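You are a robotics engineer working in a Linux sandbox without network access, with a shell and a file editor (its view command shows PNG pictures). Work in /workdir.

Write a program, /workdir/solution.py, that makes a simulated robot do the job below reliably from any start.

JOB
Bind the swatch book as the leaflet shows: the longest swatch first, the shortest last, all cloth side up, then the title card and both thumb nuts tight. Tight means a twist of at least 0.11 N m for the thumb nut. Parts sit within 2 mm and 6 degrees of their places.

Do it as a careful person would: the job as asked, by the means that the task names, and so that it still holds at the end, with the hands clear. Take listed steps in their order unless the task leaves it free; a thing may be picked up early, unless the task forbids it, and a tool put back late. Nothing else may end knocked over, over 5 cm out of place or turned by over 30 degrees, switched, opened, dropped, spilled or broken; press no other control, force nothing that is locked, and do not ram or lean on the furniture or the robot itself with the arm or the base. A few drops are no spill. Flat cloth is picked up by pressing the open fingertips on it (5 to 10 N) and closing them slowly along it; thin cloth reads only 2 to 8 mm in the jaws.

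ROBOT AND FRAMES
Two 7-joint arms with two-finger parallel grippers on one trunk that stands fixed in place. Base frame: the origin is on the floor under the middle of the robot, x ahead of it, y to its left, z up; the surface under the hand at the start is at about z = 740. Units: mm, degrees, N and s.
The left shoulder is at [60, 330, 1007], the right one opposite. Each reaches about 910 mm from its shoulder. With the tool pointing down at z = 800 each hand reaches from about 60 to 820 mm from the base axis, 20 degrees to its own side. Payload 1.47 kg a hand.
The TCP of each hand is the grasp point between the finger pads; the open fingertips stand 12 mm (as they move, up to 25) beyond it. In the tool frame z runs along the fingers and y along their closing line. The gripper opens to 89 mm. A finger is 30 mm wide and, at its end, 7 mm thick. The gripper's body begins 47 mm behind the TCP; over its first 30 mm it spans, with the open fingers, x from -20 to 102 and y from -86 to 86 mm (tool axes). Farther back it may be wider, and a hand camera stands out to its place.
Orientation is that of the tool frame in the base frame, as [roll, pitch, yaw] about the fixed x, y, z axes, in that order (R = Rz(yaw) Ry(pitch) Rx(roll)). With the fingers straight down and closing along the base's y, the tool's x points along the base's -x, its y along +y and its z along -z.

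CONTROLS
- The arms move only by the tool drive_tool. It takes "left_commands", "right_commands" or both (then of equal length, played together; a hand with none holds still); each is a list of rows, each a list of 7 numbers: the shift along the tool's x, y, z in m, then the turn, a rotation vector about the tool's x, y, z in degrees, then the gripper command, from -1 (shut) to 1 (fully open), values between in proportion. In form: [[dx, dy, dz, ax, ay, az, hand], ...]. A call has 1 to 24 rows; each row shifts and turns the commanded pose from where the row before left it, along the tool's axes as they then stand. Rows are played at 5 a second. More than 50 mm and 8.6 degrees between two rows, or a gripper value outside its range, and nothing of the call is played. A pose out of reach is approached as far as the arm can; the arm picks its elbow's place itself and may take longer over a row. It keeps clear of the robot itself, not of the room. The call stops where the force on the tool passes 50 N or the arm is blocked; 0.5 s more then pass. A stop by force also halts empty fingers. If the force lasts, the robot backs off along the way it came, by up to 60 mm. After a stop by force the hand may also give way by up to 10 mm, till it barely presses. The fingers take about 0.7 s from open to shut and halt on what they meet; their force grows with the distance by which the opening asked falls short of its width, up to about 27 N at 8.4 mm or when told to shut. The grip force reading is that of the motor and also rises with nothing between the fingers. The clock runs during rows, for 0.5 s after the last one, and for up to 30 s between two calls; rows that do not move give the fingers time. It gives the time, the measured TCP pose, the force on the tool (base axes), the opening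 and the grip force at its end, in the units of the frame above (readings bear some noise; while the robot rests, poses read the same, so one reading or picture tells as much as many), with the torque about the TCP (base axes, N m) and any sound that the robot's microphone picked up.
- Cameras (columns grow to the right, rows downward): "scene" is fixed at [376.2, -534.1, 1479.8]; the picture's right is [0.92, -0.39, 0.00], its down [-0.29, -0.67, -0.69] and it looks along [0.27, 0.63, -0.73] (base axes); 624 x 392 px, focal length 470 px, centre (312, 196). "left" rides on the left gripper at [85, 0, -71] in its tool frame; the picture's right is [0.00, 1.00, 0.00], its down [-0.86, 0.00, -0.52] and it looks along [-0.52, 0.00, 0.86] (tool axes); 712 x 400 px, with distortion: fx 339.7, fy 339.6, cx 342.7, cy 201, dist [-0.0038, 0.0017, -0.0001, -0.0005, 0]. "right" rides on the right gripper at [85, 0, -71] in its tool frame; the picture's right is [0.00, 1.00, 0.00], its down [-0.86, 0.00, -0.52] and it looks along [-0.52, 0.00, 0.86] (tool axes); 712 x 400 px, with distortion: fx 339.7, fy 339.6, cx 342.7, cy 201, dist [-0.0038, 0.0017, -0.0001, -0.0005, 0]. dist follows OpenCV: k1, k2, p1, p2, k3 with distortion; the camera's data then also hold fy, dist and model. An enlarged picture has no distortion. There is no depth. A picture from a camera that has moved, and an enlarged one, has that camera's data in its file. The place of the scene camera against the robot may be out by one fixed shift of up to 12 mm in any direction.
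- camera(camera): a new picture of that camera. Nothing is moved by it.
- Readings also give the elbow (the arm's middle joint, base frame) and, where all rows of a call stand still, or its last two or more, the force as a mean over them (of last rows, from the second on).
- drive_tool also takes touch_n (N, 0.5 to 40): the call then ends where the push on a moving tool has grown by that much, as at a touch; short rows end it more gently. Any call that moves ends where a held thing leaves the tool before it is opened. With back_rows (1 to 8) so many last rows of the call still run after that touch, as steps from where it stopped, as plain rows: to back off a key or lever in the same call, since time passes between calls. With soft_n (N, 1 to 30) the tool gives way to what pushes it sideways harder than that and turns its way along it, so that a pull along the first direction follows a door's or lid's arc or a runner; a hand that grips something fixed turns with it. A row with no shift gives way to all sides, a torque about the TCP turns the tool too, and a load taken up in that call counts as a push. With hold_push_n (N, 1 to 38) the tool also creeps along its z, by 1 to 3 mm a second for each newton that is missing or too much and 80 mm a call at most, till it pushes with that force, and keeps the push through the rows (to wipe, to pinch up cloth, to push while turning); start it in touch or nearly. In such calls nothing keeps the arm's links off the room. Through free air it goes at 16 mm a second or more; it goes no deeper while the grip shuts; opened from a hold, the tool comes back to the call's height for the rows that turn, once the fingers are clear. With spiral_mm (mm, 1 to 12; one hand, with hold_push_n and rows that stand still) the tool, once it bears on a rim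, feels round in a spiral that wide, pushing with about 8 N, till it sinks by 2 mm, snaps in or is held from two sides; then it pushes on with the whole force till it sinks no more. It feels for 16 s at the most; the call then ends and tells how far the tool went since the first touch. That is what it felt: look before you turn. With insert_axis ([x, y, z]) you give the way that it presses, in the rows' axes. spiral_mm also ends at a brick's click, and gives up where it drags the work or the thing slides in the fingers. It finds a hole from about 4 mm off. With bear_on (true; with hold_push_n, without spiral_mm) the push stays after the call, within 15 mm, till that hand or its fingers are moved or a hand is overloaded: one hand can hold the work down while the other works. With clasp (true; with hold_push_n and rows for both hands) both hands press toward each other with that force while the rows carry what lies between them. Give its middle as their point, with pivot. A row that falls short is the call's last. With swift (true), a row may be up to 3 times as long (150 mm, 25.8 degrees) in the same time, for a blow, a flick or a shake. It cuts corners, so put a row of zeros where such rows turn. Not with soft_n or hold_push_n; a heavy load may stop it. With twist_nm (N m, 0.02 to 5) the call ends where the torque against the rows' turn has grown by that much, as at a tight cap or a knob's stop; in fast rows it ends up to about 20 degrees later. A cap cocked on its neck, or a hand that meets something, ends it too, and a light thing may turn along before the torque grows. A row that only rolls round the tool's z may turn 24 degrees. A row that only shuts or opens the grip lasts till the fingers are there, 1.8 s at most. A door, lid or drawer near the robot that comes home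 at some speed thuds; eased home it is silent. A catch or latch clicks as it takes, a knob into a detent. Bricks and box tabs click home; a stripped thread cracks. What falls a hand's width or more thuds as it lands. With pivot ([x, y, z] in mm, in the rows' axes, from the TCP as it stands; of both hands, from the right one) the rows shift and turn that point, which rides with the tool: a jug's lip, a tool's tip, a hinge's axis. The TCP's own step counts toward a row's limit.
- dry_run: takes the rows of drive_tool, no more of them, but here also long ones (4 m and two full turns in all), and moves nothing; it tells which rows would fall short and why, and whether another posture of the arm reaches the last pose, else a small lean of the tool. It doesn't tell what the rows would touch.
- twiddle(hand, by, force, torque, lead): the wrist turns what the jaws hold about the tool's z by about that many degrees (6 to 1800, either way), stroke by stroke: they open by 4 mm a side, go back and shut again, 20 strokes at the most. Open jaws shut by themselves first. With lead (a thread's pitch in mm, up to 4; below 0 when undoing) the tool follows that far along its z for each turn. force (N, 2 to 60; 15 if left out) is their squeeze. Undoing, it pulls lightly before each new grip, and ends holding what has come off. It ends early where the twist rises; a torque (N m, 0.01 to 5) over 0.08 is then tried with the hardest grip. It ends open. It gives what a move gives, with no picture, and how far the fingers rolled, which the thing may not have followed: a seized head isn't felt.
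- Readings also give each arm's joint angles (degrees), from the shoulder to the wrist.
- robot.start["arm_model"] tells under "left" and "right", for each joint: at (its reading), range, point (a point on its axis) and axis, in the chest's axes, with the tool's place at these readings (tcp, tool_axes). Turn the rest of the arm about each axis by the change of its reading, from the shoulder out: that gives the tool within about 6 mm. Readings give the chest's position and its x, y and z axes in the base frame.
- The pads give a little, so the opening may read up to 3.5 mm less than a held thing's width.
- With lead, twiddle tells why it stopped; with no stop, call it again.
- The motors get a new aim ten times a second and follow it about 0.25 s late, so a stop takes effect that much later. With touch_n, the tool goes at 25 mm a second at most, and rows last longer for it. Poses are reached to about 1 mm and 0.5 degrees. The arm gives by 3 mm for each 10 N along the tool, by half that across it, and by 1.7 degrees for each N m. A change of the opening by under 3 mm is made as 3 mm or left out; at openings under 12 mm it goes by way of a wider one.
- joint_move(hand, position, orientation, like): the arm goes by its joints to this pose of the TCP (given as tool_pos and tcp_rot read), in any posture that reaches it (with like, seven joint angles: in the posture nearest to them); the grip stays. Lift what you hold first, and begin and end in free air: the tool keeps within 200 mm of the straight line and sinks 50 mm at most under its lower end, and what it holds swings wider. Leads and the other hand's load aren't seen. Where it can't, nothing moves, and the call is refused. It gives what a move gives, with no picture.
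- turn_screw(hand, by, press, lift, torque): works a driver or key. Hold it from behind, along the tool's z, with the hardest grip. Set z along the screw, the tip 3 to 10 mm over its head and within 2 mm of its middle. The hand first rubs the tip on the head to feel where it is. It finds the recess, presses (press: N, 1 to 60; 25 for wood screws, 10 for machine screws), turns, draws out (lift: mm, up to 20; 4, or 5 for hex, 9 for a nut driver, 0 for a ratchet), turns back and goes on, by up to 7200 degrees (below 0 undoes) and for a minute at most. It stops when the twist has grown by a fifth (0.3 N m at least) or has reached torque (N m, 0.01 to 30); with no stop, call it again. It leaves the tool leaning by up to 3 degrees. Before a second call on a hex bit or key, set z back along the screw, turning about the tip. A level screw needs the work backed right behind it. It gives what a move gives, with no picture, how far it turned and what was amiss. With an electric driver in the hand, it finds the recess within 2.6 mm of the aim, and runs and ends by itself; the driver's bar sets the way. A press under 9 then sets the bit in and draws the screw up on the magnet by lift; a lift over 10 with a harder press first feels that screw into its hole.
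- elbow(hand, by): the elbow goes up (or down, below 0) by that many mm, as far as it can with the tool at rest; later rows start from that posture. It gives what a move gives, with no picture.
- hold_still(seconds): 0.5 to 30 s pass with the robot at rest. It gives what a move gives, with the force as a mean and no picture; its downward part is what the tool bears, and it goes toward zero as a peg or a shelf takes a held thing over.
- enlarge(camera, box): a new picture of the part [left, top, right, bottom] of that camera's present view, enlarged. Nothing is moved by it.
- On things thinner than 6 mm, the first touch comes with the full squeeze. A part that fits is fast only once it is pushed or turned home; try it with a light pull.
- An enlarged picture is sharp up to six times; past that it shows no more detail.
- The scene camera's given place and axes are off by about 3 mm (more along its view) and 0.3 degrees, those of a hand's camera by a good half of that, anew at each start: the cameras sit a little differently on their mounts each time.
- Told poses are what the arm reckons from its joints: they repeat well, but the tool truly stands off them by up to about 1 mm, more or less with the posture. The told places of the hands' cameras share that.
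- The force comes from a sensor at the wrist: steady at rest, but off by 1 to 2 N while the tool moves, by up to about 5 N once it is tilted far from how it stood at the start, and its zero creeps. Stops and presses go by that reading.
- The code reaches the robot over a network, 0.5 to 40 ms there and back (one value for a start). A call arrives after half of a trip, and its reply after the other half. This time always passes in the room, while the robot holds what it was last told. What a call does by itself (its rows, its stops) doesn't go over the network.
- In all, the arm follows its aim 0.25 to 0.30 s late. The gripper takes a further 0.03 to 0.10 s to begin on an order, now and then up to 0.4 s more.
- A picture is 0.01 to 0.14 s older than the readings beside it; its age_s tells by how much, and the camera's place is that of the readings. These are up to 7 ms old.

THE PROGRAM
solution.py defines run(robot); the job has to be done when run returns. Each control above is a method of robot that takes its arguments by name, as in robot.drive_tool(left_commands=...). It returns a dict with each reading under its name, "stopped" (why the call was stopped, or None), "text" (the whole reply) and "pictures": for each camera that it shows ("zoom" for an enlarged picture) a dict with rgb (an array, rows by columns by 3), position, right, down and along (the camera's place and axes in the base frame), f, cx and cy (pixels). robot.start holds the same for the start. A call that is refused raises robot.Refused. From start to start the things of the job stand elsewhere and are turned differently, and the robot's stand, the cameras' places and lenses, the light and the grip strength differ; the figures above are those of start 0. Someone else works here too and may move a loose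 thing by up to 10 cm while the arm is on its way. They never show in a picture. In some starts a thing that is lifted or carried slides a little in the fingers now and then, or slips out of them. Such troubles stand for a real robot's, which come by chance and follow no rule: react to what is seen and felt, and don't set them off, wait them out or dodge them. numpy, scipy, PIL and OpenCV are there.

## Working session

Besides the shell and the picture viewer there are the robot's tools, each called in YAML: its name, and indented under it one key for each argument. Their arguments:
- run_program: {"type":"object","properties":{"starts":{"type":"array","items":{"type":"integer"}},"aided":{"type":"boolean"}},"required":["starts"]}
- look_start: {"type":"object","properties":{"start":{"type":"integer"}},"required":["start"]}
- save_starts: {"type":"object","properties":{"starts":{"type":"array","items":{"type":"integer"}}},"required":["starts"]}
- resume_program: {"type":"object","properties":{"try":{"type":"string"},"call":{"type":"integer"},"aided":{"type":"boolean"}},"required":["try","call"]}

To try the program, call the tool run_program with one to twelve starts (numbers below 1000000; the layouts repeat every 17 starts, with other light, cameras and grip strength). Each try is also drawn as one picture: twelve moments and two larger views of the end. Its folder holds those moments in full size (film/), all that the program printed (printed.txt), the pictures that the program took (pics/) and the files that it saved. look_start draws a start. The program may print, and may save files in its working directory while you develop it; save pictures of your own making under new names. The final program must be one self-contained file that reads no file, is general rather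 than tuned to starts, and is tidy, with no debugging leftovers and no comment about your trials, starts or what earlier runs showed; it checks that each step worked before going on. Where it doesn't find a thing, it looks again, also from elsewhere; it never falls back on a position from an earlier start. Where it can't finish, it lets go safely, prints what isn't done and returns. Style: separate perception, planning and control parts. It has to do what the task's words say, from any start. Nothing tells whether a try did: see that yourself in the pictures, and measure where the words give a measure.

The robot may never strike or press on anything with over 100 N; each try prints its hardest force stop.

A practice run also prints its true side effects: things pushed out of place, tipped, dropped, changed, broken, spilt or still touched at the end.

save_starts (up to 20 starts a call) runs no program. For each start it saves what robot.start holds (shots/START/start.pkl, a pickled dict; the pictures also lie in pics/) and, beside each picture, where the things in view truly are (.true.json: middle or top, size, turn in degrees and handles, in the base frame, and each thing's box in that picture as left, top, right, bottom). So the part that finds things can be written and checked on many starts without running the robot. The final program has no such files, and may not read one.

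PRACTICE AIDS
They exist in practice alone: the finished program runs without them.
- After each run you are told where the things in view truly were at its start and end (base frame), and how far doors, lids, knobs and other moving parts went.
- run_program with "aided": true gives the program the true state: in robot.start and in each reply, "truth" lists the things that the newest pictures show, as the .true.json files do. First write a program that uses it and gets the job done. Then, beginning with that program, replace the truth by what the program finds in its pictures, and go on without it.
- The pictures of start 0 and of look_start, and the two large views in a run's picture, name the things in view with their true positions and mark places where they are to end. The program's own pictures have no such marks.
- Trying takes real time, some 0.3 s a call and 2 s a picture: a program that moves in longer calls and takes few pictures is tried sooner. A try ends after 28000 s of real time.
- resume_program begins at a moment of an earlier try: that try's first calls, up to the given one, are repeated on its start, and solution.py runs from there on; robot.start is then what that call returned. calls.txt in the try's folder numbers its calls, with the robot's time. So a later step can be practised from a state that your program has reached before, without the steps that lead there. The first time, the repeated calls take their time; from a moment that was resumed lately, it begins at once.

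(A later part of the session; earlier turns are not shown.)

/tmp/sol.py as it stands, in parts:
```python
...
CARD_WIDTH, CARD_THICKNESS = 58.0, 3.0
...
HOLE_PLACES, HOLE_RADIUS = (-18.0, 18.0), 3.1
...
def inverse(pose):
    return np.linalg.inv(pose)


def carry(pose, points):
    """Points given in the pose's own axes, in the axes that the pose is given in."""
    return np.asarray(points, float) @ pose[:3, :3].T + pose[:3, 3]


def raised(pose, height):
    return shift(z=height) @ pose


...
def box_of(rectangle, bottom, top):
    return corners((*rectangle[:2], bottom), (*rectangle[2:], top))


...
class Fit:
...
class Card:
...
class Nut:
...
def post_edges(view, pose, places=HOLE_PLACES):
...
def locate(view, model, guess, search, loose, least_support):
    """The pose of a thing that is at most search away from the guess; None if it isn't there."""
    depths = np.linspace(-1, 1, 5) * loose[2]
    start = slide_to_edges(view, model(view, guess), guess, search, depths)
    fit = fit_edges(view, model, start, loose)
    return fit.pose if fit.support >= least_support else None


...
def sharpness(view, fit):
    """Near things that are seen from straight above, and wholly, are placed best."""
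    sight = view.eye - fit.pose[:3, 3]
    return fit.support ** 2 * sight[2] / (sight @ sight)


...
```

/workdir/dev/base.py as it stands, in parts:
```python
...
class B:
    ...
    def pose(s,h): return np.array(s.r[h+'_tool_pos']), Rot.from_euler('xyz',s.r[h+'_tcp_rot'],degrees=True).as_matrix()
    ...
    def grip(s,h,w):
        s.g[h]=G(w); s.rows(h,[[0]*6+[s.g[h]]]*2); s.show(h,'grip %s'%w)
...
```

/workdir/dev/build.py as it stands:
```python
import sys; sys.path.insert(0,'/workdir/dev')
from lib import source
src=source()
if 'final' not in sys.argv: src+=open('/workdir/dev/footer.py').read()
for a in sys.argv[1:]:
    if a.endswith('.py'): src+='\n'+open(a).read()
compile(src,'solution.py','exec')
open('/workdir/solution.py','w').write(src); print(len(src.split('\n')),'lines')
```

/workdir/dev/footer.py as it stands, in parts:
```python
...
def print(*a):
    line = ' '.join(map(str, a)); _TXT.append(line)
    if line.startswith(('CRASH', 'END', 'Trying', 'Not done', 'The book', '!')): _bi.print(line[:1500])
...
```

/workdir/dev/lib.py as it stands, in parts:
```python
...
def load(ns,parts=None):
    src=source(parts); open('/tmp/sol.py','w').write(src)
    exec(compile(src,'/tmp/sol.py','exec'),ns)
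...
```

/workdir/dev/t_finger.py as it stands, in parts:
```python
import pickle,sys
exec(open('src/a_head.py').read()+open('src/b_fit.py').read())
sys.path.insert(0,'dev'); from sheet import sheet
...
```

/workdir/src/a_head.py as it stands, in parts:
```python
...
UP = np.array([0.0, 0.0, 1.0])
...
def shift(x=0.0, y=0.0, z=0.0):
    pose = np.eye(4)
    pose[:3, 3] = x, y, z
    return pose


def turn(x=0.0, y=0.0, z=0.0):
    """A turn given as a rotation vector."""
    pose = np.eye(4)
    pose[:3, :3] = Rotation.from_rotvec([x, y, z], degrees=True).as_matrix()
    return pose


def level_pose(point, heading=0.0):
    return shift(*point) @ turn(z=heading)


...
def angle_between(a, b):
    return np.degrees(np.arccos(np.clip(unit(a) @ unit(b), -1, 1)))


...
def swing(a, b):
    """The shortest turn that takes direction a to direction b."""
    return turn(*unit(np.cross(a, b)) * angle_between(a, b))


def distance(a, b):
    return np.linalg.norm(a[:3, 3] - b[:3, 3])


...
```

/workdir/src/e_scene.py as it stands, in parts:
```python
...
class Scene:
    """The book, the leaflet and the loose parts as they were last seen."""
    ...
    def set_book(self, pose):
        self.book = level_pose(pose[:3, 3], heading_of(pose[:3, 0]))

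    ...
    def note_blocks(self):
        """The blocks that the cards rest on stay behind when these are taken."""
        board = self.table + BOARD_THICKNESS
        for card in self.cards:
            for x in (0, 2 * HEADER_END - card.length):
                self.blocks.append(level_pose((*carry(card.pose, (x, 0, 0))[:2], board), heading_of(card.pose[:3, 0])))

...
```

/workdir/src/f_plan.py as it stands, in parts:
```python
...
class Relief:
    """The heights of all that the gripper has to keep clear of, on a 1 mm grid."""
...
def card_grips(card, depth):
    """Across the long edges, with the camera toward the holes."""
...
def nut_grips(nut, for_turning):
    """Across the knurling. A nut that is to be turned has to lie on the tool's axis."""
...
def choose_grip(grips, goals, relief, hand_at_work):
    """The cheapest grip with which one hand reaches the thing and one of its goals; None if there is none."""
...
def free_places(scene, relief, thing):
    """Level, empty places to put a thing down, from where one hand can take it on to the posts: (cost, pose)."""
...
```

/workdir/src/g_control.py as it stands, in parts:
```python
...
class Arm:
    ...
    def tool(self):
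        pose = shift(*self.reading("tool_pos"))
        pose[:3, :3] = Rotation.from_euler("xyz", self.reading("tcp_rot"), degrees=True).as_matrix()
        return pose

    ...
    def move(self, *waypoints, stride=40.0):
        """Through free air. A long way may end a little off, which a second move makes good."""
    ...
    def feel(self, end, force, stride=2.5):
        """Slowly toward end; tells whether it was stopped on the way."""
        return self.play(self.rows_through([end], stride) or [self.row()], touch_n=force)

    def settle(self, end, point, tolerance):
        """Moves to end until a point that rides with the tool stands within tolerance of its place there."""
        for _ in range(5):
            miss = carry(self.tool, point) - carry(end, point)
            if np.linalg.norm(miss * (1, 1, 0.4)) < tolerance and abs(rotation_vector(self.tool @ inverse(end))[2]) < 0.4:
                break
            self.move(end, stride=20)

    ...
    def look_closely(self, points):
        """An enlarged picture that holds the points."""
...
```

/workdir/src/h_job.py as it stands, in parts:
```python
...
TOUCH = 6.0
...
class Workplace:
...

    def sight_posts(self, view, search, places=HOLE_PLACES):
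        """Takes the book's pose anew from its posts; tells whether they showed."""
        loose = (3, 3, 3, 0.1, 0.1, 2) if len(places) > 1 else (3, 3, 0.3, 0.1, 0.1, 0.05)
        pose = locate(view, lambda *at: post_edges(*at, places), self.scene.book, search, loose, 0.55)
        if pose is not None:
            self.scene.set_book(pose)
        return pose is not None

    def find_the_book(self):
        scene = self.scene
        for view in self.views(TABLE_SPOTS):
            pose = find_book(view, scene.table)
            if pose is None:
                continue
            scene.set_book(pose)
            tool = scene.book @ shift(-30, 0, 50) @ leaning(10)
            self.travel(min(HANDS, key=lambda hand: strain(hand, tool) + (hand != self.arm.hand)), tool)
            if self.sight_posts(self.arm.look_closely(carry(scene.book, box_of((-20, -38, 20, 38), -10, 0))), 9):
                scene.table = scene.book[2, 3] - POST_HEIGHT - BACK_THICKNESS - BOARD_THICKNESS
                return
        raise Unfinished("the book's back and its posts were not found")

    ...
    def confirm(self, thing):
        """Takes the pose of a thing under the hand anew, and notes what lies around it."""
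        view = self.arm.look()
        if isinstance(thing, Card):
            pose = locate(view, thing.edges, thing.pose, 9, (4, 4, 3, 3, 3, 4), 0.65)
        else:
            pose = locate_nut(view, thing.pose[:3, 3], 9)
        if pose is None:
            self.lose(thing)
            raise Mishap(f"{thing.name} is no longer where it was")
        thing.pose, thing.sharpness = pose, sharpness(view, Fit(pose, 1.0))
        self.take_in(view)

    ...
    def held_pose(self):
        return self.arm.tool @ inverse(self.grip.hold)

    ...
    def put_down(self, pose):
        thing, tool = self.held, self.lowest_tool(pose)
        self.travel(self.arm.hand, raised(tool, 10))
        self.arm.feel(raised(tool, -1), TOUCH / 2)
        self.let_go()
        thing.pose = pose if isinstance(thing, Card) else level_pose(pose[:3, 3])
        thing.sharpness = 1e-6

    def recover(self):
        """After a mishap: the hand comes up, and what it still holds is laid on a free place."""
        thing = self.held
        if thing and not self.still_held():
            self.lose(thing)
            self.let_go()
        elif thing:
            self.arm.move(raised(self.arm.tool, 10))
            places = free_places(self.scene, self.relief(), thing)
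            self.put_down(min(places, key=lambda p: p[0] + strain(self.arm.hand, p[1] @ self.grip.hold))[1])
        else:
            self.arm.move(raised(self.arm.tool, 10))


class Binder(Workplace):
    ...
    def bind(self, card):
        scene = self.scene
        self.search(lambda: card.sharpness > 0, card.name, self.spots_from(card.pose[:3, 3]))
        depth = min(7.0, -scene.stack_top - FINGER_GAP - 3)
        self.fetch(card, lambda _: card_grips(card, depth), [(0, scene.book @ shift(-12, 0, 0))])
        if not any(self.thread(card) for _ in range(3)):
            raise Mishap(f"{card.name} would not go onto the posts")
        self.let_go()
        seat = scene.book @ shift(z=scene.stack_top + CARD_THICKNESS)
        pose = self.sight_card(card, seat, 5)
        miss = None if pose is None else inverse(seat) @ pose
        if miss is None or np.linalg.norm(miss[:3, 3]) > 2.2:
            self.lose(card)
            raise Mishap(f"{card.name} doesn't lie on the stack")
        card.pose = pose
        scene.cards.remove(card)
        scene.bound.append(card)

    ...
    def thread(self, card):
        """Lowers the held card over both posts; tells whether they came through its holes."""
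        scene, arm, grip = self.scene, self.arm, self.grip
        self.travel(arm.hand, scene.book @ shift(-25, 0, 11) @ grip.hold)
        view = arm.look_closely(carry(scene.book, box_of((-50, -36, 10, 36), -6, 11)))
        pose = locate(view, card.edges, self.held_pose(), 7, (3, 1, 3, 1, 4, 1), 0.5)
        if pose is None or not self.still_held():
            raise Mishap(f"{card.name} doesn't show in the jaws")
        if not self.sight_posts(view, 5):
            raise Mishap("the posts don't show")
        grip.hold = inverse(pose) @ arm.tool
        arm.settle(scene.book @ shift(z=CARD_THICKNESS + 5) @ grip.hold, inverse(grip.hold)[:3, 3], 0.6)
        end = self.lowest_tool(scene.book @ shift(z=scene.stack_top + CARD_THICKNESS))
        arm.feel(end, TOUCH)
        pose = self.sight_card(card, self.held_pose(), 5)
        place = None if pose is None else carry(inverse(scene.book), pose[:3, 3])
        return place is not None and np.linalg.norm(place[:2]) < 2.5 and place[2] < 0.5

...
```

View /workdir/pics/m.png

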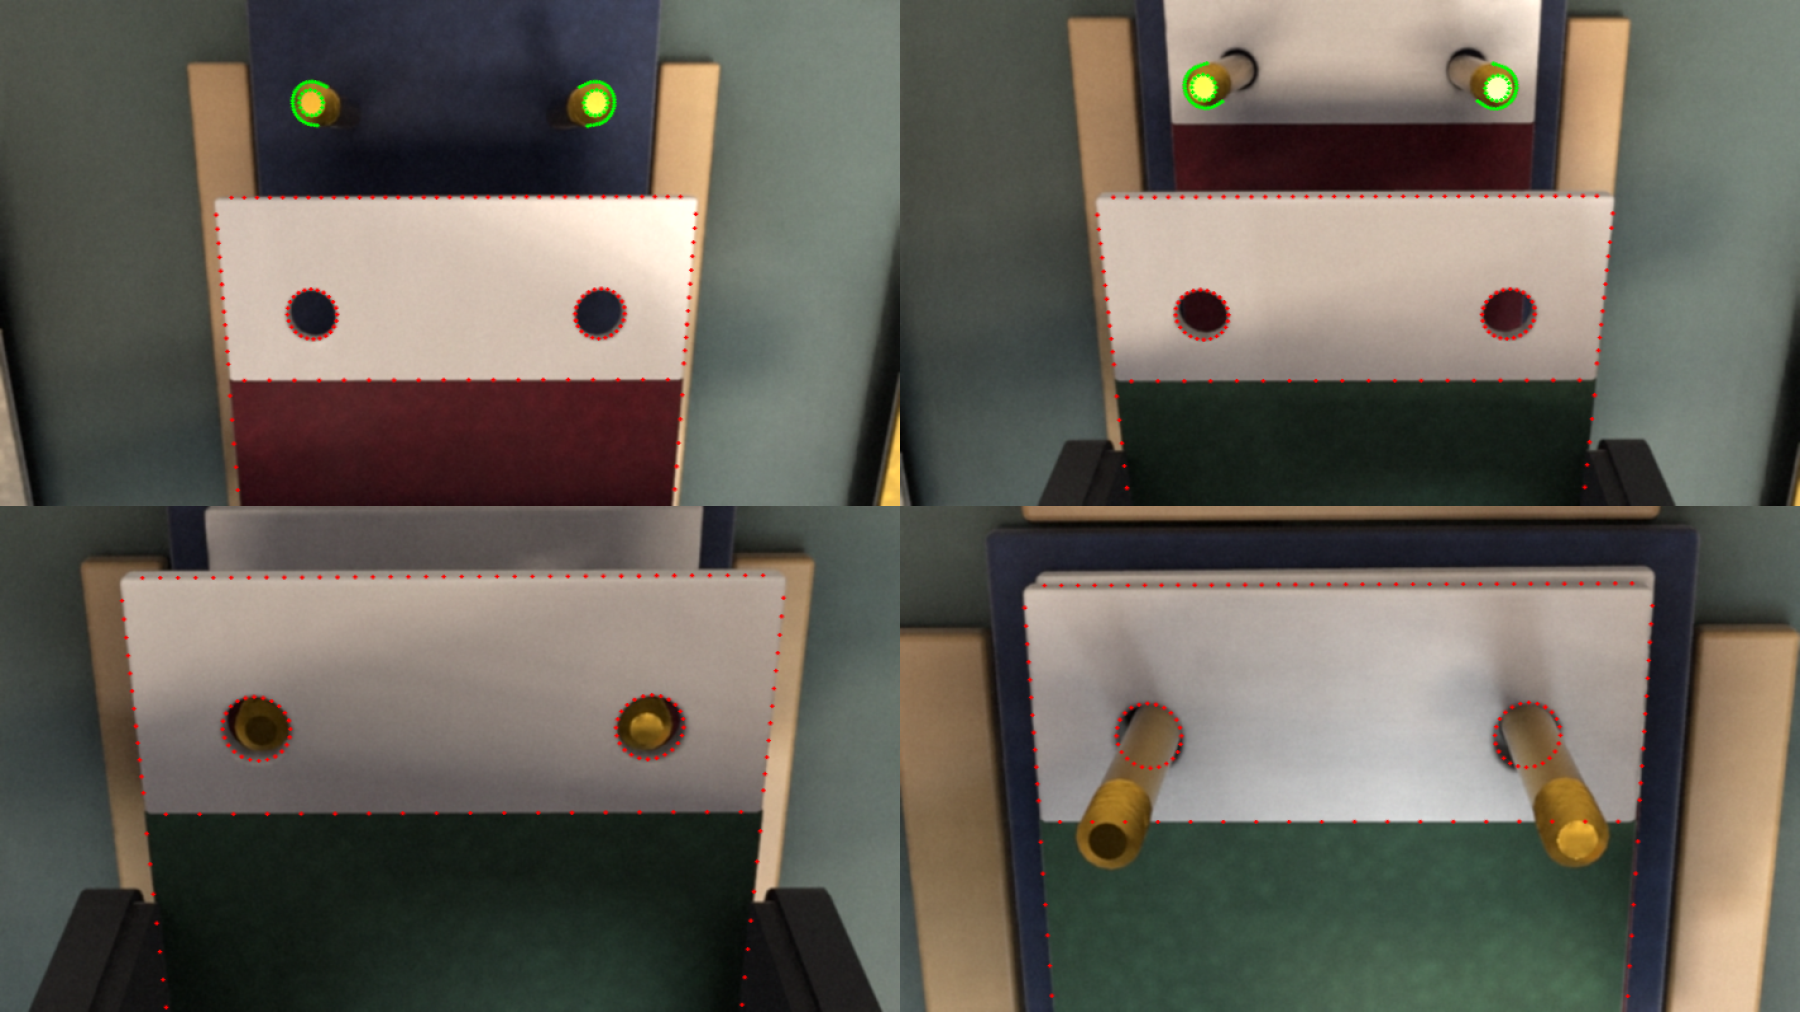

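```bash
cd /workdir; python - <<'EOF'
p='src/a_head.py'; s=open(p).read()
s=s.replace('''def distance(a, b):''','''def untilted(pose, upward, tolerance):
    """The pose with its z swung onto a direction, if it is within tolerance of it: a slight tilt shows poorly."""
    if angle_between(pose[:3, 2], upward) > tolerance:
        return pose
    return shift(*pose[:3, 3]) @ swing(pose[:3, 2], upward) @ shift(*-pose[:3, 3]) @ pose


def distance(a, b):''')
open(p,'w').write(s)
EOF
cat > dev/t_plan.py <<'EOF'
import sys,time; sys.path.insert(0,'/workdir/dev')
from lib import *; load(globals(),'abcdef')
def truth_scene(k):
    T={}
    for c in ('scene','left','right'):
        for t in json.load(open(f'/workdir/shots/{k}/pics/000_{c}.true.json'))['things']: T[(t['name'],tuple(t['centre']))]=t
    T=list(T.values()); sc=Scene(); bd=[t for t in T if t['name'].endswith('board')][0]['centre']
    sc.book=level_pose((bd[0]+55,bd[1],790.5)); sc.leaflet=level_pose((bd[0]+55+118,bd[1]-20,740))@turn(y=-63)
    for t in T:
        if t['name'].endswith(('swatch','card')):
            L=t['size'][1]; sc.cards.append(Card(level_pose((*t['centre'][:2],760),t['yaw']+90)@shift(L/2-14),L,L==52,1))
        if t['name']=='thumb nut':
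            sc.nuts.append(Nut(level_pose(t['centre'])@(turn(y=90) if t['tilt']>45 else np.eye(4))))
    sc.note_blocks(); return sc
def desc(g): return '--' if g is None else '%s%.0f/d%.1f/o%.0f/c%.1f'%(g.hand[0],angle_between(g.tool[:3,2],-UP),g.depth,g.opening-g.width,g.cost)
if __name__=='__main__':
  for k in range(17):
    sc=truth_scene(k); hand='left'; out=[]
    for card in sorted(sc.cards,key=lambda c:-c.length):
        r=Relief(sc,(card,)); g=choose_grip(card_grips(card,7),[(0,sc.book@shift(-12))],r,hand)
        out.append('%d:%s'%(card.length,desc(g)))
        if g: hand=g.hand
        sc.cards.remove(card); card.pose=sc.book@shift(z=sc.stack_top+3); sc.bound.append(card)
    print(k,sc.book[:2,3],' '.join(out)); out=[]
    for nut in list(sc.nuts):
        r=Relief(sc,(nut,)); g=choose_grip(nut_grips(nut,True),[(0,sc.book@shift(0,18,7))],r,hand) if nut.upright else None
        s='%s %s'%(nut.pose[:2,3],desc(g))
        if not g:
            g=choose_grip(nut_grips(nut,False),free_places(sc,r,nut),r,hand); s+=' relay %s %s'%(desc(g),g and g.goal[:3,3])
        out.append(s); sc.nuts.remove(nut)
    print('     nuts',' | '.join(out))
EOF
time python dev/t_plan.py
```

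```text
0 [714. 134.] 198:l18/d7.0/o14/c1.1 182:l12/d7.0/o14/c0.2 166:l12/d7.0/o14/c0.4 150:r18/d7.0/o14/c5.2 134:l12/d7.0/o14/c1.2 118:l12/d7.0/o14/c0.6 102:l18/d7.0/o14/c1.8 86:l6/d7.0/o14/c1.2 70:l12/d7.0/o14/c0.2 52:r36/d6.6/o14/c5.7
     nuts [ 750. -123.] -- relay r15/d12.0/o14/c1.8 [644. -16. 756.] | [765. -22.] -- relay r25/d12.0/o14/c2.4 [644. -16. 756.]
1 [664. 134.] 198:l12/d7.0/o14/c0.2 182:l6/d7.0/o14/c0.7 166:l6/d7.0/o14/c0.7 150:r12/d7.0/o14/c2.8 134:r12/d7.0/o14/c0.4 118:l6/d7.0/o14/c1.7 102:l12/d7.0/o14/c0.2 86:l0/d7.0/o14/c1.2 70:l6/d7.0/o14/c0.7 52:l12/d7.0/o14/c0.2
     nuts [ 800. -172.] -- relay r25/d12.0/o14/c3.9 [614. -66. 756.] | [716. -60.] -- relay l25/d12.0/o14/c2.4 [654. -16. 756.]
2 [664. 134.] 198:l12/d7.0/o14/c0.2 182:l6/d7.0/o14/c0.7 166:l6/d7.0/o14/c0.7 150:r12/d6.8/o14/c3.8 134:r12/d7.0/o14/c0.4 118:l6/d7.0/o14/c1.7 102:l12/d7.0/o14/c0.2 86:l0/d7.0/o14/c1.2 70:l6/d7.0/o14/c0.7 52:l12/d7.0/o14/c0.2
     nuts [ 669. -289.] -- relay r0/d11.0/o14/c2.3 [ 574. -116.  756.] | [ 587. -295.] -- relay r0/d11.0/o14/c1.9 [ 494. -191.  756.]
3 [664. 184.] 198:l12/d7.0/o14/c0.5 182:l6/d7.0/o14/c0.7 166:l6/d7.0/o14/c0.7 150:l18/d7.0/o14/c4.2 134:l6/d7.0/o14/c0.7 118:l6/d7.0/o14/c0.7 102:l12/d7.0/o14/c0.5 86:l0/d7.0/o14/c1.2 70:l6/d7.0/o14/c0.7 52:l12/d7.0/o14/c0.2
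     nuts [709. 177.] l0/d9.0/o14/c1.0 | [ 730. -141.] -- relay r15/d12.0/o14/c2.8 [634. -41. 756.]
4 [664. 184.] 198:l12/d7.0/o14/c0.5 182:l6/d7.0/o14/c0.7 166:l6/d7.0/o14/c0.7 150:l18/d7.0/o14/c4.2 134:l6/d7.0/o14/c0.7 118:l6/d7.0/o14/c0.7 102:l12/d7.0/o14/c0.5 86:l0/d7.0/o14/c1.2 70:l6/d7.0/o14/c0.7 52:l12/d7.0/o14/c0.2
     nuts [ 653. -118.] -- relay l15/d12.0/o14/c1.4 [634. -41. 756.] | [ 667. -293.] -- relay r0/d11.0/o14/c2.4 [ 474. -216.  756.]
5 [664. 284.] 198:l6/d7.0/o14/c0.7 182:l6/d7.0/o14/c0.7 166:l6/d7.0/o14/c0.7 150:l6/d7.0/o14/c0.7 134:l6/d7.0/o14/c0.7 118:l6/d7.0/o14/c0.7 102:l6/d7.0/o14/c0.7 86:l0/d7.0/o14/c1.2 70:l6/d7.0/o14/c0.7 52:l12/d7.0/o14/c0.6
     nuts [665. -17.] l0/d10.0/o14/c1.7 | [450. 168.] l0/d10.0/o14/c0.0
6 [664.  84.] 198:l12/d7.0/o14/c0.7 182:l6/d7.0/o14/c0.7 166:l6/d7.0/o14/c0.7 150:r6/d7.0/o14/c1.7 134:r12/d7.0/o14/c0.2 118:l6/d7.0/o14/c1.7 102:r6/d7.0/o14/c1.9 86:l0/d7.0/o14/c2.2 70:l6/d7.0/o14/c0.7 52:l12/d7.0/o14/c1.0
     nuts [ 664. -329.] -- relay r0/d11.0/o14/c2.5 [ 554. -141.  756.] | [ 742. -263.] -- relay r0/d11.0/o14/c3.0 [ 574. -116.  756.]
7 [714. 184.] 198:l12/d7.0/o14/c0.2 182:l12/d7.0/o14/c0.2 166:l12/d7.0/o14/c0.6 150:l24/d7.0/o14/c7.2 134:l12/d7.0/o14/c0.2 118:l12/d7.0/o14/c0.3 102:l12/d7.0/o14/c0.2 86:l6/d7.0/o14/c1.1 70:l12/d7.0/o14/c0.2 52:l12/d7.0/o14/c1.1
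     nuts [480.  20.] -- relay r0/d16.0/o14/c4.2 [624. -41. 759.] | [769. -86.] -- relay r15/d12.0/o14/c3.4 [664.   9. 756.]
8 [664. 184.] 198:l12/d7.0/o14/c0.5 182:l6/d7.0/o14/c0.7 166:l6/d7.0/o14/c0.7 150:l18/d7.0/o14/c4.2 134:l6/d7.0/o14/c0.7 118:l6/d7.0/o14/c0.7 102:l12/d7.0/o14/c0.5 86:l0/d7.0/o14/c1.2 70:l6/d7.0/o14/c0.7 52:l12/d7.0/o14/c0.2
     nuts [ 475. -286.] -- relay l15/d12.0/o14/c1.3 [ 474. -216.  756.] | [ 569. -294.] -- relay r0/d11.0/o14/c1.9 [ 474. -216.  756.]
9 [764. 234.] 198:l12/d7.0/o14/c0.7 182:l12/d7.0/o14/c0.2 166:l12/d7.0/o14/c0.2 150:l24/d7.0/o14/c6.7 134:l12/d7.0/o14/c0.2 118:l12/d7.0/o14/c0.2 102:l12/d7.0/o14/c0.4 86:l6/d7.0/o14/c0.7 70:l12/d7.0/o14/c0.2 52:l18/d7.0/o14/c2.0
     nuts [ 579. -283.] -- relay r0/d11.0/o14/c4.6 [ 494. -166.  747.] | [ 810. -140.] -- relay r25/d12.0/o14/c6.6 [694.  84. 756.]
10 [664. 184.] 198:l12/d7.0/o14/c0.5 182:l6/d7.0/o14/c0.7 166:l6/d7.0/o14/c0.7 150:l18/d7.0/o14/c4.2 134:l6/d7.0/o14/c0.7 118:l6/d7.0/o14/c0.7 102:l12/d7.0/o14/c0.5 86:l0/d7.0/o14/c1.2 70:l6/d7.0/o14/c0.7 52:l12/d7.0/o14/c0.2
     nuts [ 639. -120.] -- relay l15/d12.0/o14/c1.3 [634. -41. 756.] | [ 765. -160.] -- relay r15/d12.0/o14/c3.0 [634. -41. 756.]
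11 [664. 184.] 198:l12/d7.0/o14/c0.5 182:l6/d7.0/o14/c0.7 166:l6/d7.0/o14/c0.7 150:l18/d7.0/o14/c4.2 134:l6/d7.0/o14/c0.7 118:l6/d7.0/o14/c0.7 102:l12/d7.0/o14/c0.5 86:l0/d7.0/o14/c1.2 70:l6/d7.0/o14/c0.7 52:l12/d7.0/o14/c0.2
     nuts [ 747. -141.] -- relay r15/d12.0/o14/c2.8 [634. -41. 756.] | [ 817. -147.] -- relay r25/d12.0/o14/c4.0 [634. -41. 756.]
12 [664. 134.] 198:l12/d7.0/o14/c0.2 182:l6/d7.0/o14/c0.7 166:l6/d7.0/o14/c0.7 150:r12/d7.0/o14/c2.8 134:r12/d7.0/o14/c0.4 118:l6/d7.0/o14/c1.7 102:l12/d7.0/o14/c0.2 86:l0/d7.0/o14/c1.2 70:l6/d7.0/o14/c0.7 52:l12/d7.0/o14/c0.2
     nuts [ 458. -178.] l0/d10.0/o14/c0.0 | [ 725. -140.] -- relay r15/d12.0/o14/c2.9 [614. -66. 756.]
13 [664. 184.] 198:l12/d7.0/o14/c0.5 182:l6/d7.0/o14/c0.7 166:l6/d7.0/o14/c0.7 150:l18/d7.0/o14/c4.2 134:l6/d7.0/o14/c0.7 118:l6/d7.0/o14/c0.7 102:l12/d7.0/o14/c0.5 86:l0/d7.0/o14/c1.2 70:l6/d7.0/o14/c0.7 52:l12/d7.0/o14/c0.2
     nuts [ 584. -323.] -- relay r0/d11.0/o14/c2.1 [ 474. -216.  756.] | [ 851. -104.] -- relay r35/d12.0/o14/c6.9 [634. -41. 756.]
14 [714. 284.] 198:l12/d7.0/o14/c0.2 182:l12/d7.0/o14/c0.2 166:l12/d7.0/o14/c0.5 150:l12/d7.0/o14/c0.9 134:l12/d7.0/o14/c0.6 118:l12/d7.0/o14/c0.2 102:l12/d7.0/o14/c0.2 86:l6/d7.0/o14/c0.8 70:l12/d7.0/o14/c0.2 52:l12/d7.0/o14/c0.2
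     nuts [796. -49.] -- relay r25/d12.0/o14/c3.8 [684.  59. 756.] | [ 650. -174.] -- relay r0/d11.0/o14/c1.8 [604. -66. 756.]
15 [714. 184.] 198:l12/d7.0/o14/c0.2 182:l12/d7.0/o14/c0.2 166:l12/d7.0/o14/c0.6 150:l24/d7.0/o14/c7.2 134:l12/d7.0/o14/c0.2 118:l12/d7.0/o14/c0.3 102:l12/d7.0/o14/c0.2 86:l6/d7.0/o14/c1.1 70:l12/d7.0/o14/c0.2 52:l12/d7.0/o14/c1.1
     nuts [ 853. -101.] -- relay r35/d12.0/o14/c7.0 [664.   9. 756.] | [ 717. -284.] -- relay r0/d11.0/o14/c2.5 [ 544. -141.  756.]
16 [664. 184.] 198:l12/d7.0/o14/c0.5 182:l6/d7.0/o14/c0.7 166:l6/d7.0/o14/c0.7 150:l18/d7.0/o14/c4.2 134:l6/d7.0/o14/c0.7 118:l6/d7.0/o14/c0.7 102:l12/d7.0/o14/c0.5 86:l0/d7.0/o14/c1.2 70:l6/d7.0/o14/c0.7 52:l12/d7.0/o14/c0.2
     nuts [457.  40.] l0/d10.0/o14/c0.0 | [ 666. -225.] -- relay r0/d11.0/o14/c2.2 [574. -66. 756.]
real	0m17.658s
user	0m16.393s
sys	0m0.175s
```

```bash
cd /workdir; python - <<'EOF'
p='src/h_job.py'; s=open(p).read()
old=s[s.index('    def sight_posts('):s.index('    def find_the_book')]
new='''    def sight_posts(self, view, search, places=HOLE_PLACES, height_known=True):
        """Takes the book's pose anew from its posts; tells whether they showed."""
        loose = (3, 3, 0.01 if height_known else 3, 0.1, 0.1, 2 if len(places) > 1 else 0.01)
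        pose = locate(view, lambda *at: post_edges(*at, places), self.scene.book, search, loose, 0.5)
        if pose is not None:
            self.scene.set_book(pose)
        return pose is not None

'''
s=s.replace(old,new)
s=s.replace('''            if self.sight_posts(self.arm.look_closely(carry(scene.book, box_of((-20, -38, 20, 38), -10, 0))), 9):
''','''            view = self.arm.look_closely(carry(scene.book, box_of((-20, -38, 20, 38), -10, 0)))
            if self.sight_posts(view, 9, height_known=False):
''')
s=s.replace("thing.pose, thing.sharpness = pose, sharpness(view, Fit(pose, 1.0))","thing.pose, thing.sharpness = untilted(pose, UP, 2.5), np.inf")
s=s.replace('''        grip.hold = inverse(pose) @ arm.tool
        arm.settle(scene.book @ shift(z=CARD_THICKNESS + 5)''','''        grip.hold = inverse(untilted(pose, self.held_pose()[:3, 2], 4)) @ arm.tool
        arm.settle(scene.book @ shift(z=CARD_THICKNESS + 4)''')
s=s.replace("        arm.feel(end, TOUCH)\n","        arm.feel(end, 2 * TOUCH)\n")
s=s.replace("if miss is None or np.linalg.norm(miss[:3, 3]) > 2.2:","if miss is None or np.linalg.norm(miss[:2, 3]) > 2 or abs(miss[2, 3]) > 2.5:")
old=s[s.index("            self.arm.move(raised(self.arm.tool, 10))\n            places"):s.index("        else:\n            self.arm.move(raised(self.arm.tool, 10))")]
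s=s.replace(old,"            self.put_down(self.grip.pose)\n")
open(p,'w').write(s)
EOF
python dev/build.py
```

```text
1458 lines
```

run_program:
  starts: [0]
  aided: true

```text
start 0: the program ran to its end; ended at 125 s after 89 calls; force stops 0; side effects: none; picture: runs/012_start0/film.png
truly, at the start (base frame, mm): red swatch middle [634.0, -68.0, 758.0], turned -88.0 degrees; green swatch middle [642.0, 426.0, 758.0], turned -91.0 degrees; cream swatch middle [640.0, 244.0, 758.0], turned -89.0 degrees; blue swatch middle [628.0, -247.0, 758.0], turned -88.0 degrees; yellow swatch middle [626.0, 25.0, 758.0], turned -91.0 degrees; purple swatch middle [624.0, 514.0, 758.0], turned -89.0 degrees; teal swatch middle [622.0, -157.0, 758.0], turned -88.0 degrees; orange swatch middle [575.0, 335.0, 758.0], turned -91.0 degrees; pink swatch middle [713.0, 334.0, 758.0], turned -89.0 degrees; title card middle [762.0, 24.0, 758.0], turned -90.0 degrees; thumb nut middle [750.0, -123.0, 756.0], turned -96.0 degrees; thumb nut middle [765.0, -22.0, 756.0], turned 91.0 degrees; book back middle [628.0, 134.0, 770.0], turned -90.0 degrees; swatch work board middle [659.0, 134.0, 748.0], turned -90.0 degrees
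truly, at the end (base frame, mm): red swatch middle [630.0, 134.0, 754.0], turned -90.0 degrees; green swatch middle [638.0, 134.0, 757.0], turned -90.0 degrees; cream swatch middle [627.0, 184.0, 757.0], turned -96.0 degrees; blue swatch middle [628.0, -247.0, 758.0], turned -88.0 degrees; yellow swatch middle [626.0, 25.0, 758.0], turned -91.0 degrees; purple swatch middle [624.0, 514.0, 758.0], turned -89.0 degrees; teal swatch middle [622.0, -157.0, 758.0], turned -88.0 degrees; orange swatch middle [575.0, 335.0, 758.0], turned -91.0 degrees; pink swatch middle [713.0, 334.0, 758.0], turned -89.0 degrees; title card middle [762.0, 24.0, 758.0], turned -90.0 degrees; thumb nut middle [750.0, -123.0, 756.0], turned -96.0 degrees; thumb nut middle [765.0, -22.0, 756.0], turned 91.0 degrees; book back middle [628.0, 134.0, 770.0], turned -90.0 degrees; swatch work board middle [659.0, 134.0, 748.0], turned -90.0 degrees; swatch book leaflet middle [932.0, 146.0, 873.0], turned -91.0 degrees
Trying again: the posts don't show.
Trying again: the posts don't show.
Trying again: the left hand was stopped: stopped in row 6 (left hand): the held thing left the tool; the commanded pose is now the measured one.
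Trying again: there is no room to take the 163 mm swatch.
Trying again: there is no room to take the 163 mm swatch.
Trying again: there is no room to take the 163 mm swatch.
Trying again: there is no room to take the 163 mm swatch.
Trying again: there is no room to take the 163 mm swatch.
Not done: there is no room to take the 163 mm swatch.
END 89 calls
```

```bash
cd /workdir; cat > dev/lg.sh <<'EOF'
#!/bin/bash
# usage: lg.sh folder from to
awk -v a="$2" -v b="$3" '{ if (match($0,/^   #[0-9]+/)) n=substr($0,5,RLENGTH-4)+0; if (n>=a && n<=b) print }' /workdir/runs/$1/log.txt | grep -v -e '^ *$' -e '= find_swatches' -e '= find_title' -e '= find_nuts' | sed -e 's/stopped in row/STOP row/' -e 's/; the commanded pose.*//' -e 's/drive_tool //' -e 's/ q6 \[[^]]*\]//' | cut -c1-${4:-210}
EOF
chmod +x dev/lg.sh; dev/lg.sh 012_start0 48 89
```

```text
   #48 left 12 t72.0 [682.3, 425.4, 787.9] [-179.8, -12.2, -1.0] F [0.2, 0.2, 0.3] w 58.0  
   #49 left {'touch_n': 3.0} t74.3 [683.0, 425.5, 776.1] [179.8, -12.0, -0.9] F [0.1, 0.3, 1.4] w 58.0 STOP row 6 (left hand): the force on the tool changed by as much as was asked
> let_go 
   #50 left 2 t75.5 [683.0, 425.5, 776.1] [179.8, -12.0, -0.9] F [0.3, 0.4, 0.7] w 72.0  
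   #51 left 2 t76.4 [683.4, 425.7, 816.0] [179.8, -12.1, -0.9] F [0.2, 0.2, 0.3] w 72.0  
> bind Card(181 <718.89 424.78 759.95|-0.0 0.0 -1.1>)
> search . the 181 mm swatch .
> pick_up Card(181 <718.89 424.78 759.95|-0.0 0.0 -1.1>) .
  = choose_grip [[0, <701.88 134.86 790.95|0.0 0.0 0.1>]] left -> Grip(left tool<683.13 425.50 776.98|180.0 -12.0 -1.1> d7.0 o72 c0.2 goal<701.88 134.86 790.95|0.0 0.0 0.1>) (0.0s)
   #52 left 4 t77.8 [683.4, 425.1, 832.1] [180.0, -11.9, -1.4] F [0.2, 0.2, 0.5] w 88.8  
> confirm Card(181 <718.89 424.78 759.95|-0.0 0.0 -1.1>)
   #53 camera {'camera': 'left'}
  = locate <718.89 424.78 759.95|-0.0 0.0 -1.1> 9 [4, 4, 3, 3, 3, 4] 0.65 -> <719.06 424.93 760.01|0.4 -0.6 -1.3> (0.1s)
    support 1.00
  = choose_grip [[0, <701.88 134.86 790.95|0.0 0.0 0.1>]] left -> Grip(left tool<683.29 425.73 777.05|180.0 -12.0 -1.3> d7.0 o72 c0.2 goal<701.88 134.86 790.95|0.0 0.0 0.1>) (0.0s)
   #54 left 3 t79.5 [682.9, 425.1, 785.3] [180.0, -11.8, -1.4] F [0.3, 0.2, 0.5] w 72.0  
   #55 left 2 t80.4 [684.5, 425.8, 786.8] [180.0, -11.9, -0.9] F [0.2, 0.4, 0.5] w 72.0  
   #56 left {'touch_n': 6.0} t82.2 [684.5, 426.2, 773.2] [180.0, -11.9, -1.4] F [0.4, 0.4, 0.5] w 72.0  
   #57 left 2 t83.2 [683.1, 425.3, 777.2] [-179.8, -12.3, -1.5] F [0.3, 0.6, 0.6] w 72.0  
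   #58 left 2 t84.5 [683.2, 425.4, 777.2] [-179.8, -12.3, -1.5] F [0.2, 0.5, 0.5] w 58.0  
> thread Card(181 <719.06 424.93 760.01|-0.0 0.0 -1.3>)
   #59 left 12 t87.5 [653.0, 134.6, 818.8] [-179.9, -11.9, 0.0] F [0.5, 0.4, 0.3] w 58.0  
   #60 enlarge {'camera': 'left', 'box': [175, 70, 510, 258]}
  = locate <688.74 134.64 801.55|0.1 0.1 0.0> 7 [3, 1, 3, 1, 4, 1] 0.50 -> <689.29 134.08 803.49|0.4 -0.7 0.2> (0.2s)
    support 0.83
  = locate <713.88 134.88 790.95|0.0 0.0 0.1> 5 [3, 3, 0.01, 0.10, 0.10, 2] 0.50 -> None (0.1s)
    support 0.47
Trying again: the posts don't show.
> recover 
> put_down <719.06 424.93 760.01|-0.0 0.0 -1.3>
   #61 left 12 t90.7 [682.4, 426.6, 787.0] [179.9, -12.3, -1.1] F [0.5, 0.5, 0.3] w 58.0  
   #62 left {'touch_n': 3.0} t92.2 [682.5, 425.2, 782.1] [-180.0, -12.0, -1.2] F [0.3, 0.4, 0.3] w 58.0 STOP row 5 (left hand): the force on the tool changed by as much as was asked
> let_go 
   #63 left 2 t93.4 [682.8, 426.2, 782.2] [-180.0, -12.0, -1.2] F [0.3, 0.5, 0.4] w 72.0  
   #64 left 2 t94.5 [683.0, 425.4, 822.8] [-180.0, -12.0, -1.2] F [0.3, 0.4, 0.4] w 72.0  
> bind Card(181 <719.06 424.93 760.01|-0.0 0.0 -1.3>)
> search . the 181 mm swatch .
> pick_up Card(181 <719.06 424.93 760.01|-0.0 0.0 -1.3>) .
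  = choose_grip [[0, <701.88 134.86 790.95|0.0 0.0 0.1>]] left -> Grip(left tool<683.29 425.73 777.05|180.0 -12.0 -1.3> d7.0 o72 c0.2 goal<701.88 134.86 790.95|0.0 0.0 0.1>) (0.0s)
   #65 left 4 t95.9 [683.6, 425.6, 831.3] [-180.0, -12.0, -1.2] F [0.3, 0.3, 0.6] w 88.8  
> confirm Card(181 <719.06 424.93 760.01|-0.0 0.0 -1.3>)
   #66 camera {'camera': 'left'}
  = locate <719.06 424.93 760.01|-0.0 0.0 -1.3> 9 [4, 4, 3, 3, 3, 4] 0.65 -> <718.51 424.91 760.16|1.3 -1.1 -1.3> (0.1s)
    support 1.00
  = choose_grip [[0, <701.88 134.86 790.95|0.0 0.0 0.1>]] left -> Grip(left tool<682.74 425.72 777.20|180.0 -12.0 -1.3> d7.0 o72 c0.2 goal<701.88 134.86 790.95|0.0 0.0 0.1>) (0.0s)
   #67 left 3 t97.5 [683.2, 426.3, 785.4] [-180.0, -12.0, -1.2] F [0.2, 0.3, 0.5] w 72.0  
   #68 left {'touch_n': 6.0} t99.1 [683.7, 424.9, 774.5] [180.0, -11.9, -1.8] F [0.5, 0.2, 0.4] w 72.0  
   #69 left 2 t100.0 [682.7, 426.8, 778.0] [180.0, -11.9, -1.0] F [0.2, 0.3, 0.4] w 72.0  
   #70 left 2 t101.7 [682.7, 426.7, 777.1] [180.0, -11.9, -1.0] F [0.2, 0.2, 0.4] w 58.0  
> thread Card(181 <718.51 424.91 760.16|-0.0 0.0 -1.3>)
   #71 left 12 t104.7 [652.7, 134.4, 819.9] [179.9, -12.3, 0.0] F [0.2, 0.4, 0.4] w 58.0  
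   #72 enlarge {'camera': 'left', 'box': [175, 70, 507, 256]}
  = locate <688.57 134.36 802.25|-0.1 -0.3 -0.0> 7 [3, 1, 3, 1, 4, 1] 0.50 -> <688.06 134.40 804.45|-0.3 -3.4 0.3> (0.2s)
    support 0.92
  = locate <713.88 134.88 790.95|0.0 0.0 0.1> 5 [3, 3, 0.01, 0.10, 0.10, 2] 0.50 -> <714.49 134.68 790.71|-0.0 -0.0 0.2> (0.1s)
    support 0.65
   #73 left 3 t106.2 [679.2, 135.0, 813.7] [-179.9, -11.9, -0.1] F [0.2, 0.4, 0.4] w 58.0  
   #74 left {'touch_n': 12.0} t109.0 [679.7, 135.3, 798.5] [179.7, -12.1, 0.1] F [-0.2, 0.6, 0.7] w 58.0 STOP row 11 (left hand): the force on the tool changed by as much as was asked
   #75 enlarge {'camera': 'left', 'box': [211, 126, 475, 275]}
  = locate <715.00 135.28 782.92|-0.3 -0.1 0.3> 5 [3, 3, 3, 2, 4, 2] 0.50 -> <714.72 135.34 783.95|-0.0 -4.6 0.1> (0.2s)
    support 0.84
  = thread  -> True (0.5s)
> let_go 
   #76 left 2 t110.3 [679.2, 135.3, 799.3] [179.9, -11.6, 0.0] F [0.3, 0.5, 0.4] w 72.0  
   #77 left 2 t111.3 [678.9, 135.5, 839.8] [179.9, -11.7, 0.0] F [0.3, 0.5, 0.4] w 72.0  
   #78 enlarge {'camera': 'left', 'box': [256, 108, 432, 207]}
  = locate <714.49 134.68 758.71|0.0 0.0 0.2> 5 [3, 3, 3, 2, 4, 2] 0.50 -> <715.10 134.88 758.72|-0.2 0.2 0.1> (0.2s)
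    support 0.87
> bind Card(163 <709.24 245.04 760.47|0.0 1.8 0.5>)
> search . the 163 mm swatch .
> pick_up Card(163 <709.24 245.04 760.47|0.0 1.8 0.5>) .
  = choose_grip [[0, <702.49 134.65 790.71|0.0 0.0 0.2>]] left -> Grip(left tool<674.01 244.71 778.60|-180.0 -10.2 0.5> d7.0 o72 c0.2 goal<702.49 134.65 790.71|0.0 0.0 0.2>) (0.0s)
   #79 left 4 t113.0 [673.5, 244.3, 833.2] [180.0, -10.5, 0.4] F [0.4, 0.2, 0.3] w 88.8  
> confirm Card(163 <709.24 245.04 760.47|0.0 1.8 0.5>)
   #80 camera {'camera': 'left'}
  = locate <709.24 245.04 760.47|0.0 1.8 0.5> 9 [4, 4, 3, 3, 3, 4] 0.65 -> <709.22 244.76 759.98|-0.1 0.7 0.6> (0.1s)
    support 1.00
  = choose_grip [[0, <702.49 134.65 790.71|0.0 0.0 0.2>]] left -> Grip(left tool<673.45 244.40 777.01|-180.0 -12.0 0.6> d7.0 o72 c0.4 goal<702.49 134.65 790.71|0.0 0.0 0.2>) (0.0s)
   #81 left 3 t114.7 [673.7, 244.1, 785.3] [-179.9, -11.6, 0.9] F [0.4, 0.2, 0.5] w 72.0  
   #82 left {'touch_n': 6.0} t116.3 [674.8, 245.0, 774.3] [179.9, -12.1, 0.4] F [0.4, 0.5, 0.7] w 72.0  
   #83 left 2 t117.2 [673.9, 244.1, 776.3] [179.9, -12.1, 0.4] F [0.3, 0.3, 0.6] w 72.0  
   #84 left 2 t118.6 [673.9, 244.0, 776.3] [179.9, -12.1, 0.4] F [0.5, 0.3, 0.5] w 58.0  
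> thread Card(163 <709.22 244.76 759.98|0.0 -0.0 0.6>)
   #85 left 7 t120.5 [653.4, 135.1, 830.5] [180.0, -12.0, 0.2] F [0.6, 0.5, 0.5] w 0.0 STOP row 6 (left hand): the held thing left the tool
Trying again: the left hand was stopped: STOP row 6 (left hand): the held thing left the tool
> recover 
> let_go 
   #86 left 2 t122.1 [653.5, 135.0, 831.0] [180.0, -12.1, 0.2] F [0.5, 0.3, 0.5] w 72.0  
   #87 left 2 t123.2 [653.4, 135.4, 871.4] [180.0, -12.1, 0.2] F [0.4, 0.4, 0.4] w 72.0  
> bind Card(163 <689.17 135.22 814.18|0.0 0.0 0.2>)
> search . the 163 mm swatch .
   #88 left 4 t124.6 [666.5, 134.8, 955.2] [-179.9, -20.0, 0.2] F [0.5, 0.6, 0.4] w 88.8  
   #89 camera {'camera': 'left'}
> pick_up Card(163 <696.29 178.02 755.73|-3.9 -0.7 -6.4>) .
  = choose_grip [[0, <702.49 134.65 790.71|0.0 0.0 0.2>]] left -> None (0.1s)
  = choose_grip [] left -> None (0.0s)
Trying again: there is no room to take the 163 mm swatch.
> bind Card(163 <696.29 178.02 755.73|-3.9 -0.7 -6.4>)
> search . the 163 mm swatch .
> pick_up Card(163 <696.29 178.02 755.73|-3.9 -0.7 -6.4>) .
  = choose_grip [[0, <702.49 134.65 790.71|0.0 0.0 0.2>]] left -> None (0.1s)
  = choose_grip [] left -> None (0.0s)
Trying again: there is no room to take the 163 mm swatch.
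> bind Card(163 <696.29 178.02 755.73|-3.9 -0.7 -6.4>)
> search . the 163 mm swatch .
> pick_up Card(163 <696.29 178.02 755.73|-3.9 -0.7 -6.4>) .
  = choose_grip [[0, <702.49 134.65 790.71|0.0 0.0 0.2>]] left -> None (0.1s)
  = choose_grip [] left -> None (0.0s)
Trying again: there is no room to take the 163 mm swatch.
> bind Card(163 <696.29 178.02 755.73|-3.9 -0.7 -6.4>)
> search . the 163 mm swatch .
> pick_up Card(163 <696.29 178.02 755.73|-3.9 -0.7 -6.4>) .
  = choose_grip [[0, <702.49 134.65 790.71|0.0 0.0 0.2>]] left -> None (0.1s)
  = choose_grip [] left -> None (0.0s)
Trying again: there is no room to take the 163 mm swatch.
> bind Card(163 <696.29 178.02 755.73|-3.9 -0.7 -6.4>)
> search . the 163 mm swatch .
> pick_up Card(163 <696.29 178.02 755.73|-3.9 -0.7 -6.4>) .
  = choose_grip [[0, <702.49 134.65 790.71|0.0 0.0 0.2>]] left -> None (0.1s)
  = choose_grip [] left -> None (0.0s)
Trying again: there is no room to take the 163 mm swatch.
Not done: there is no room to take the 163 mm swatch.
```

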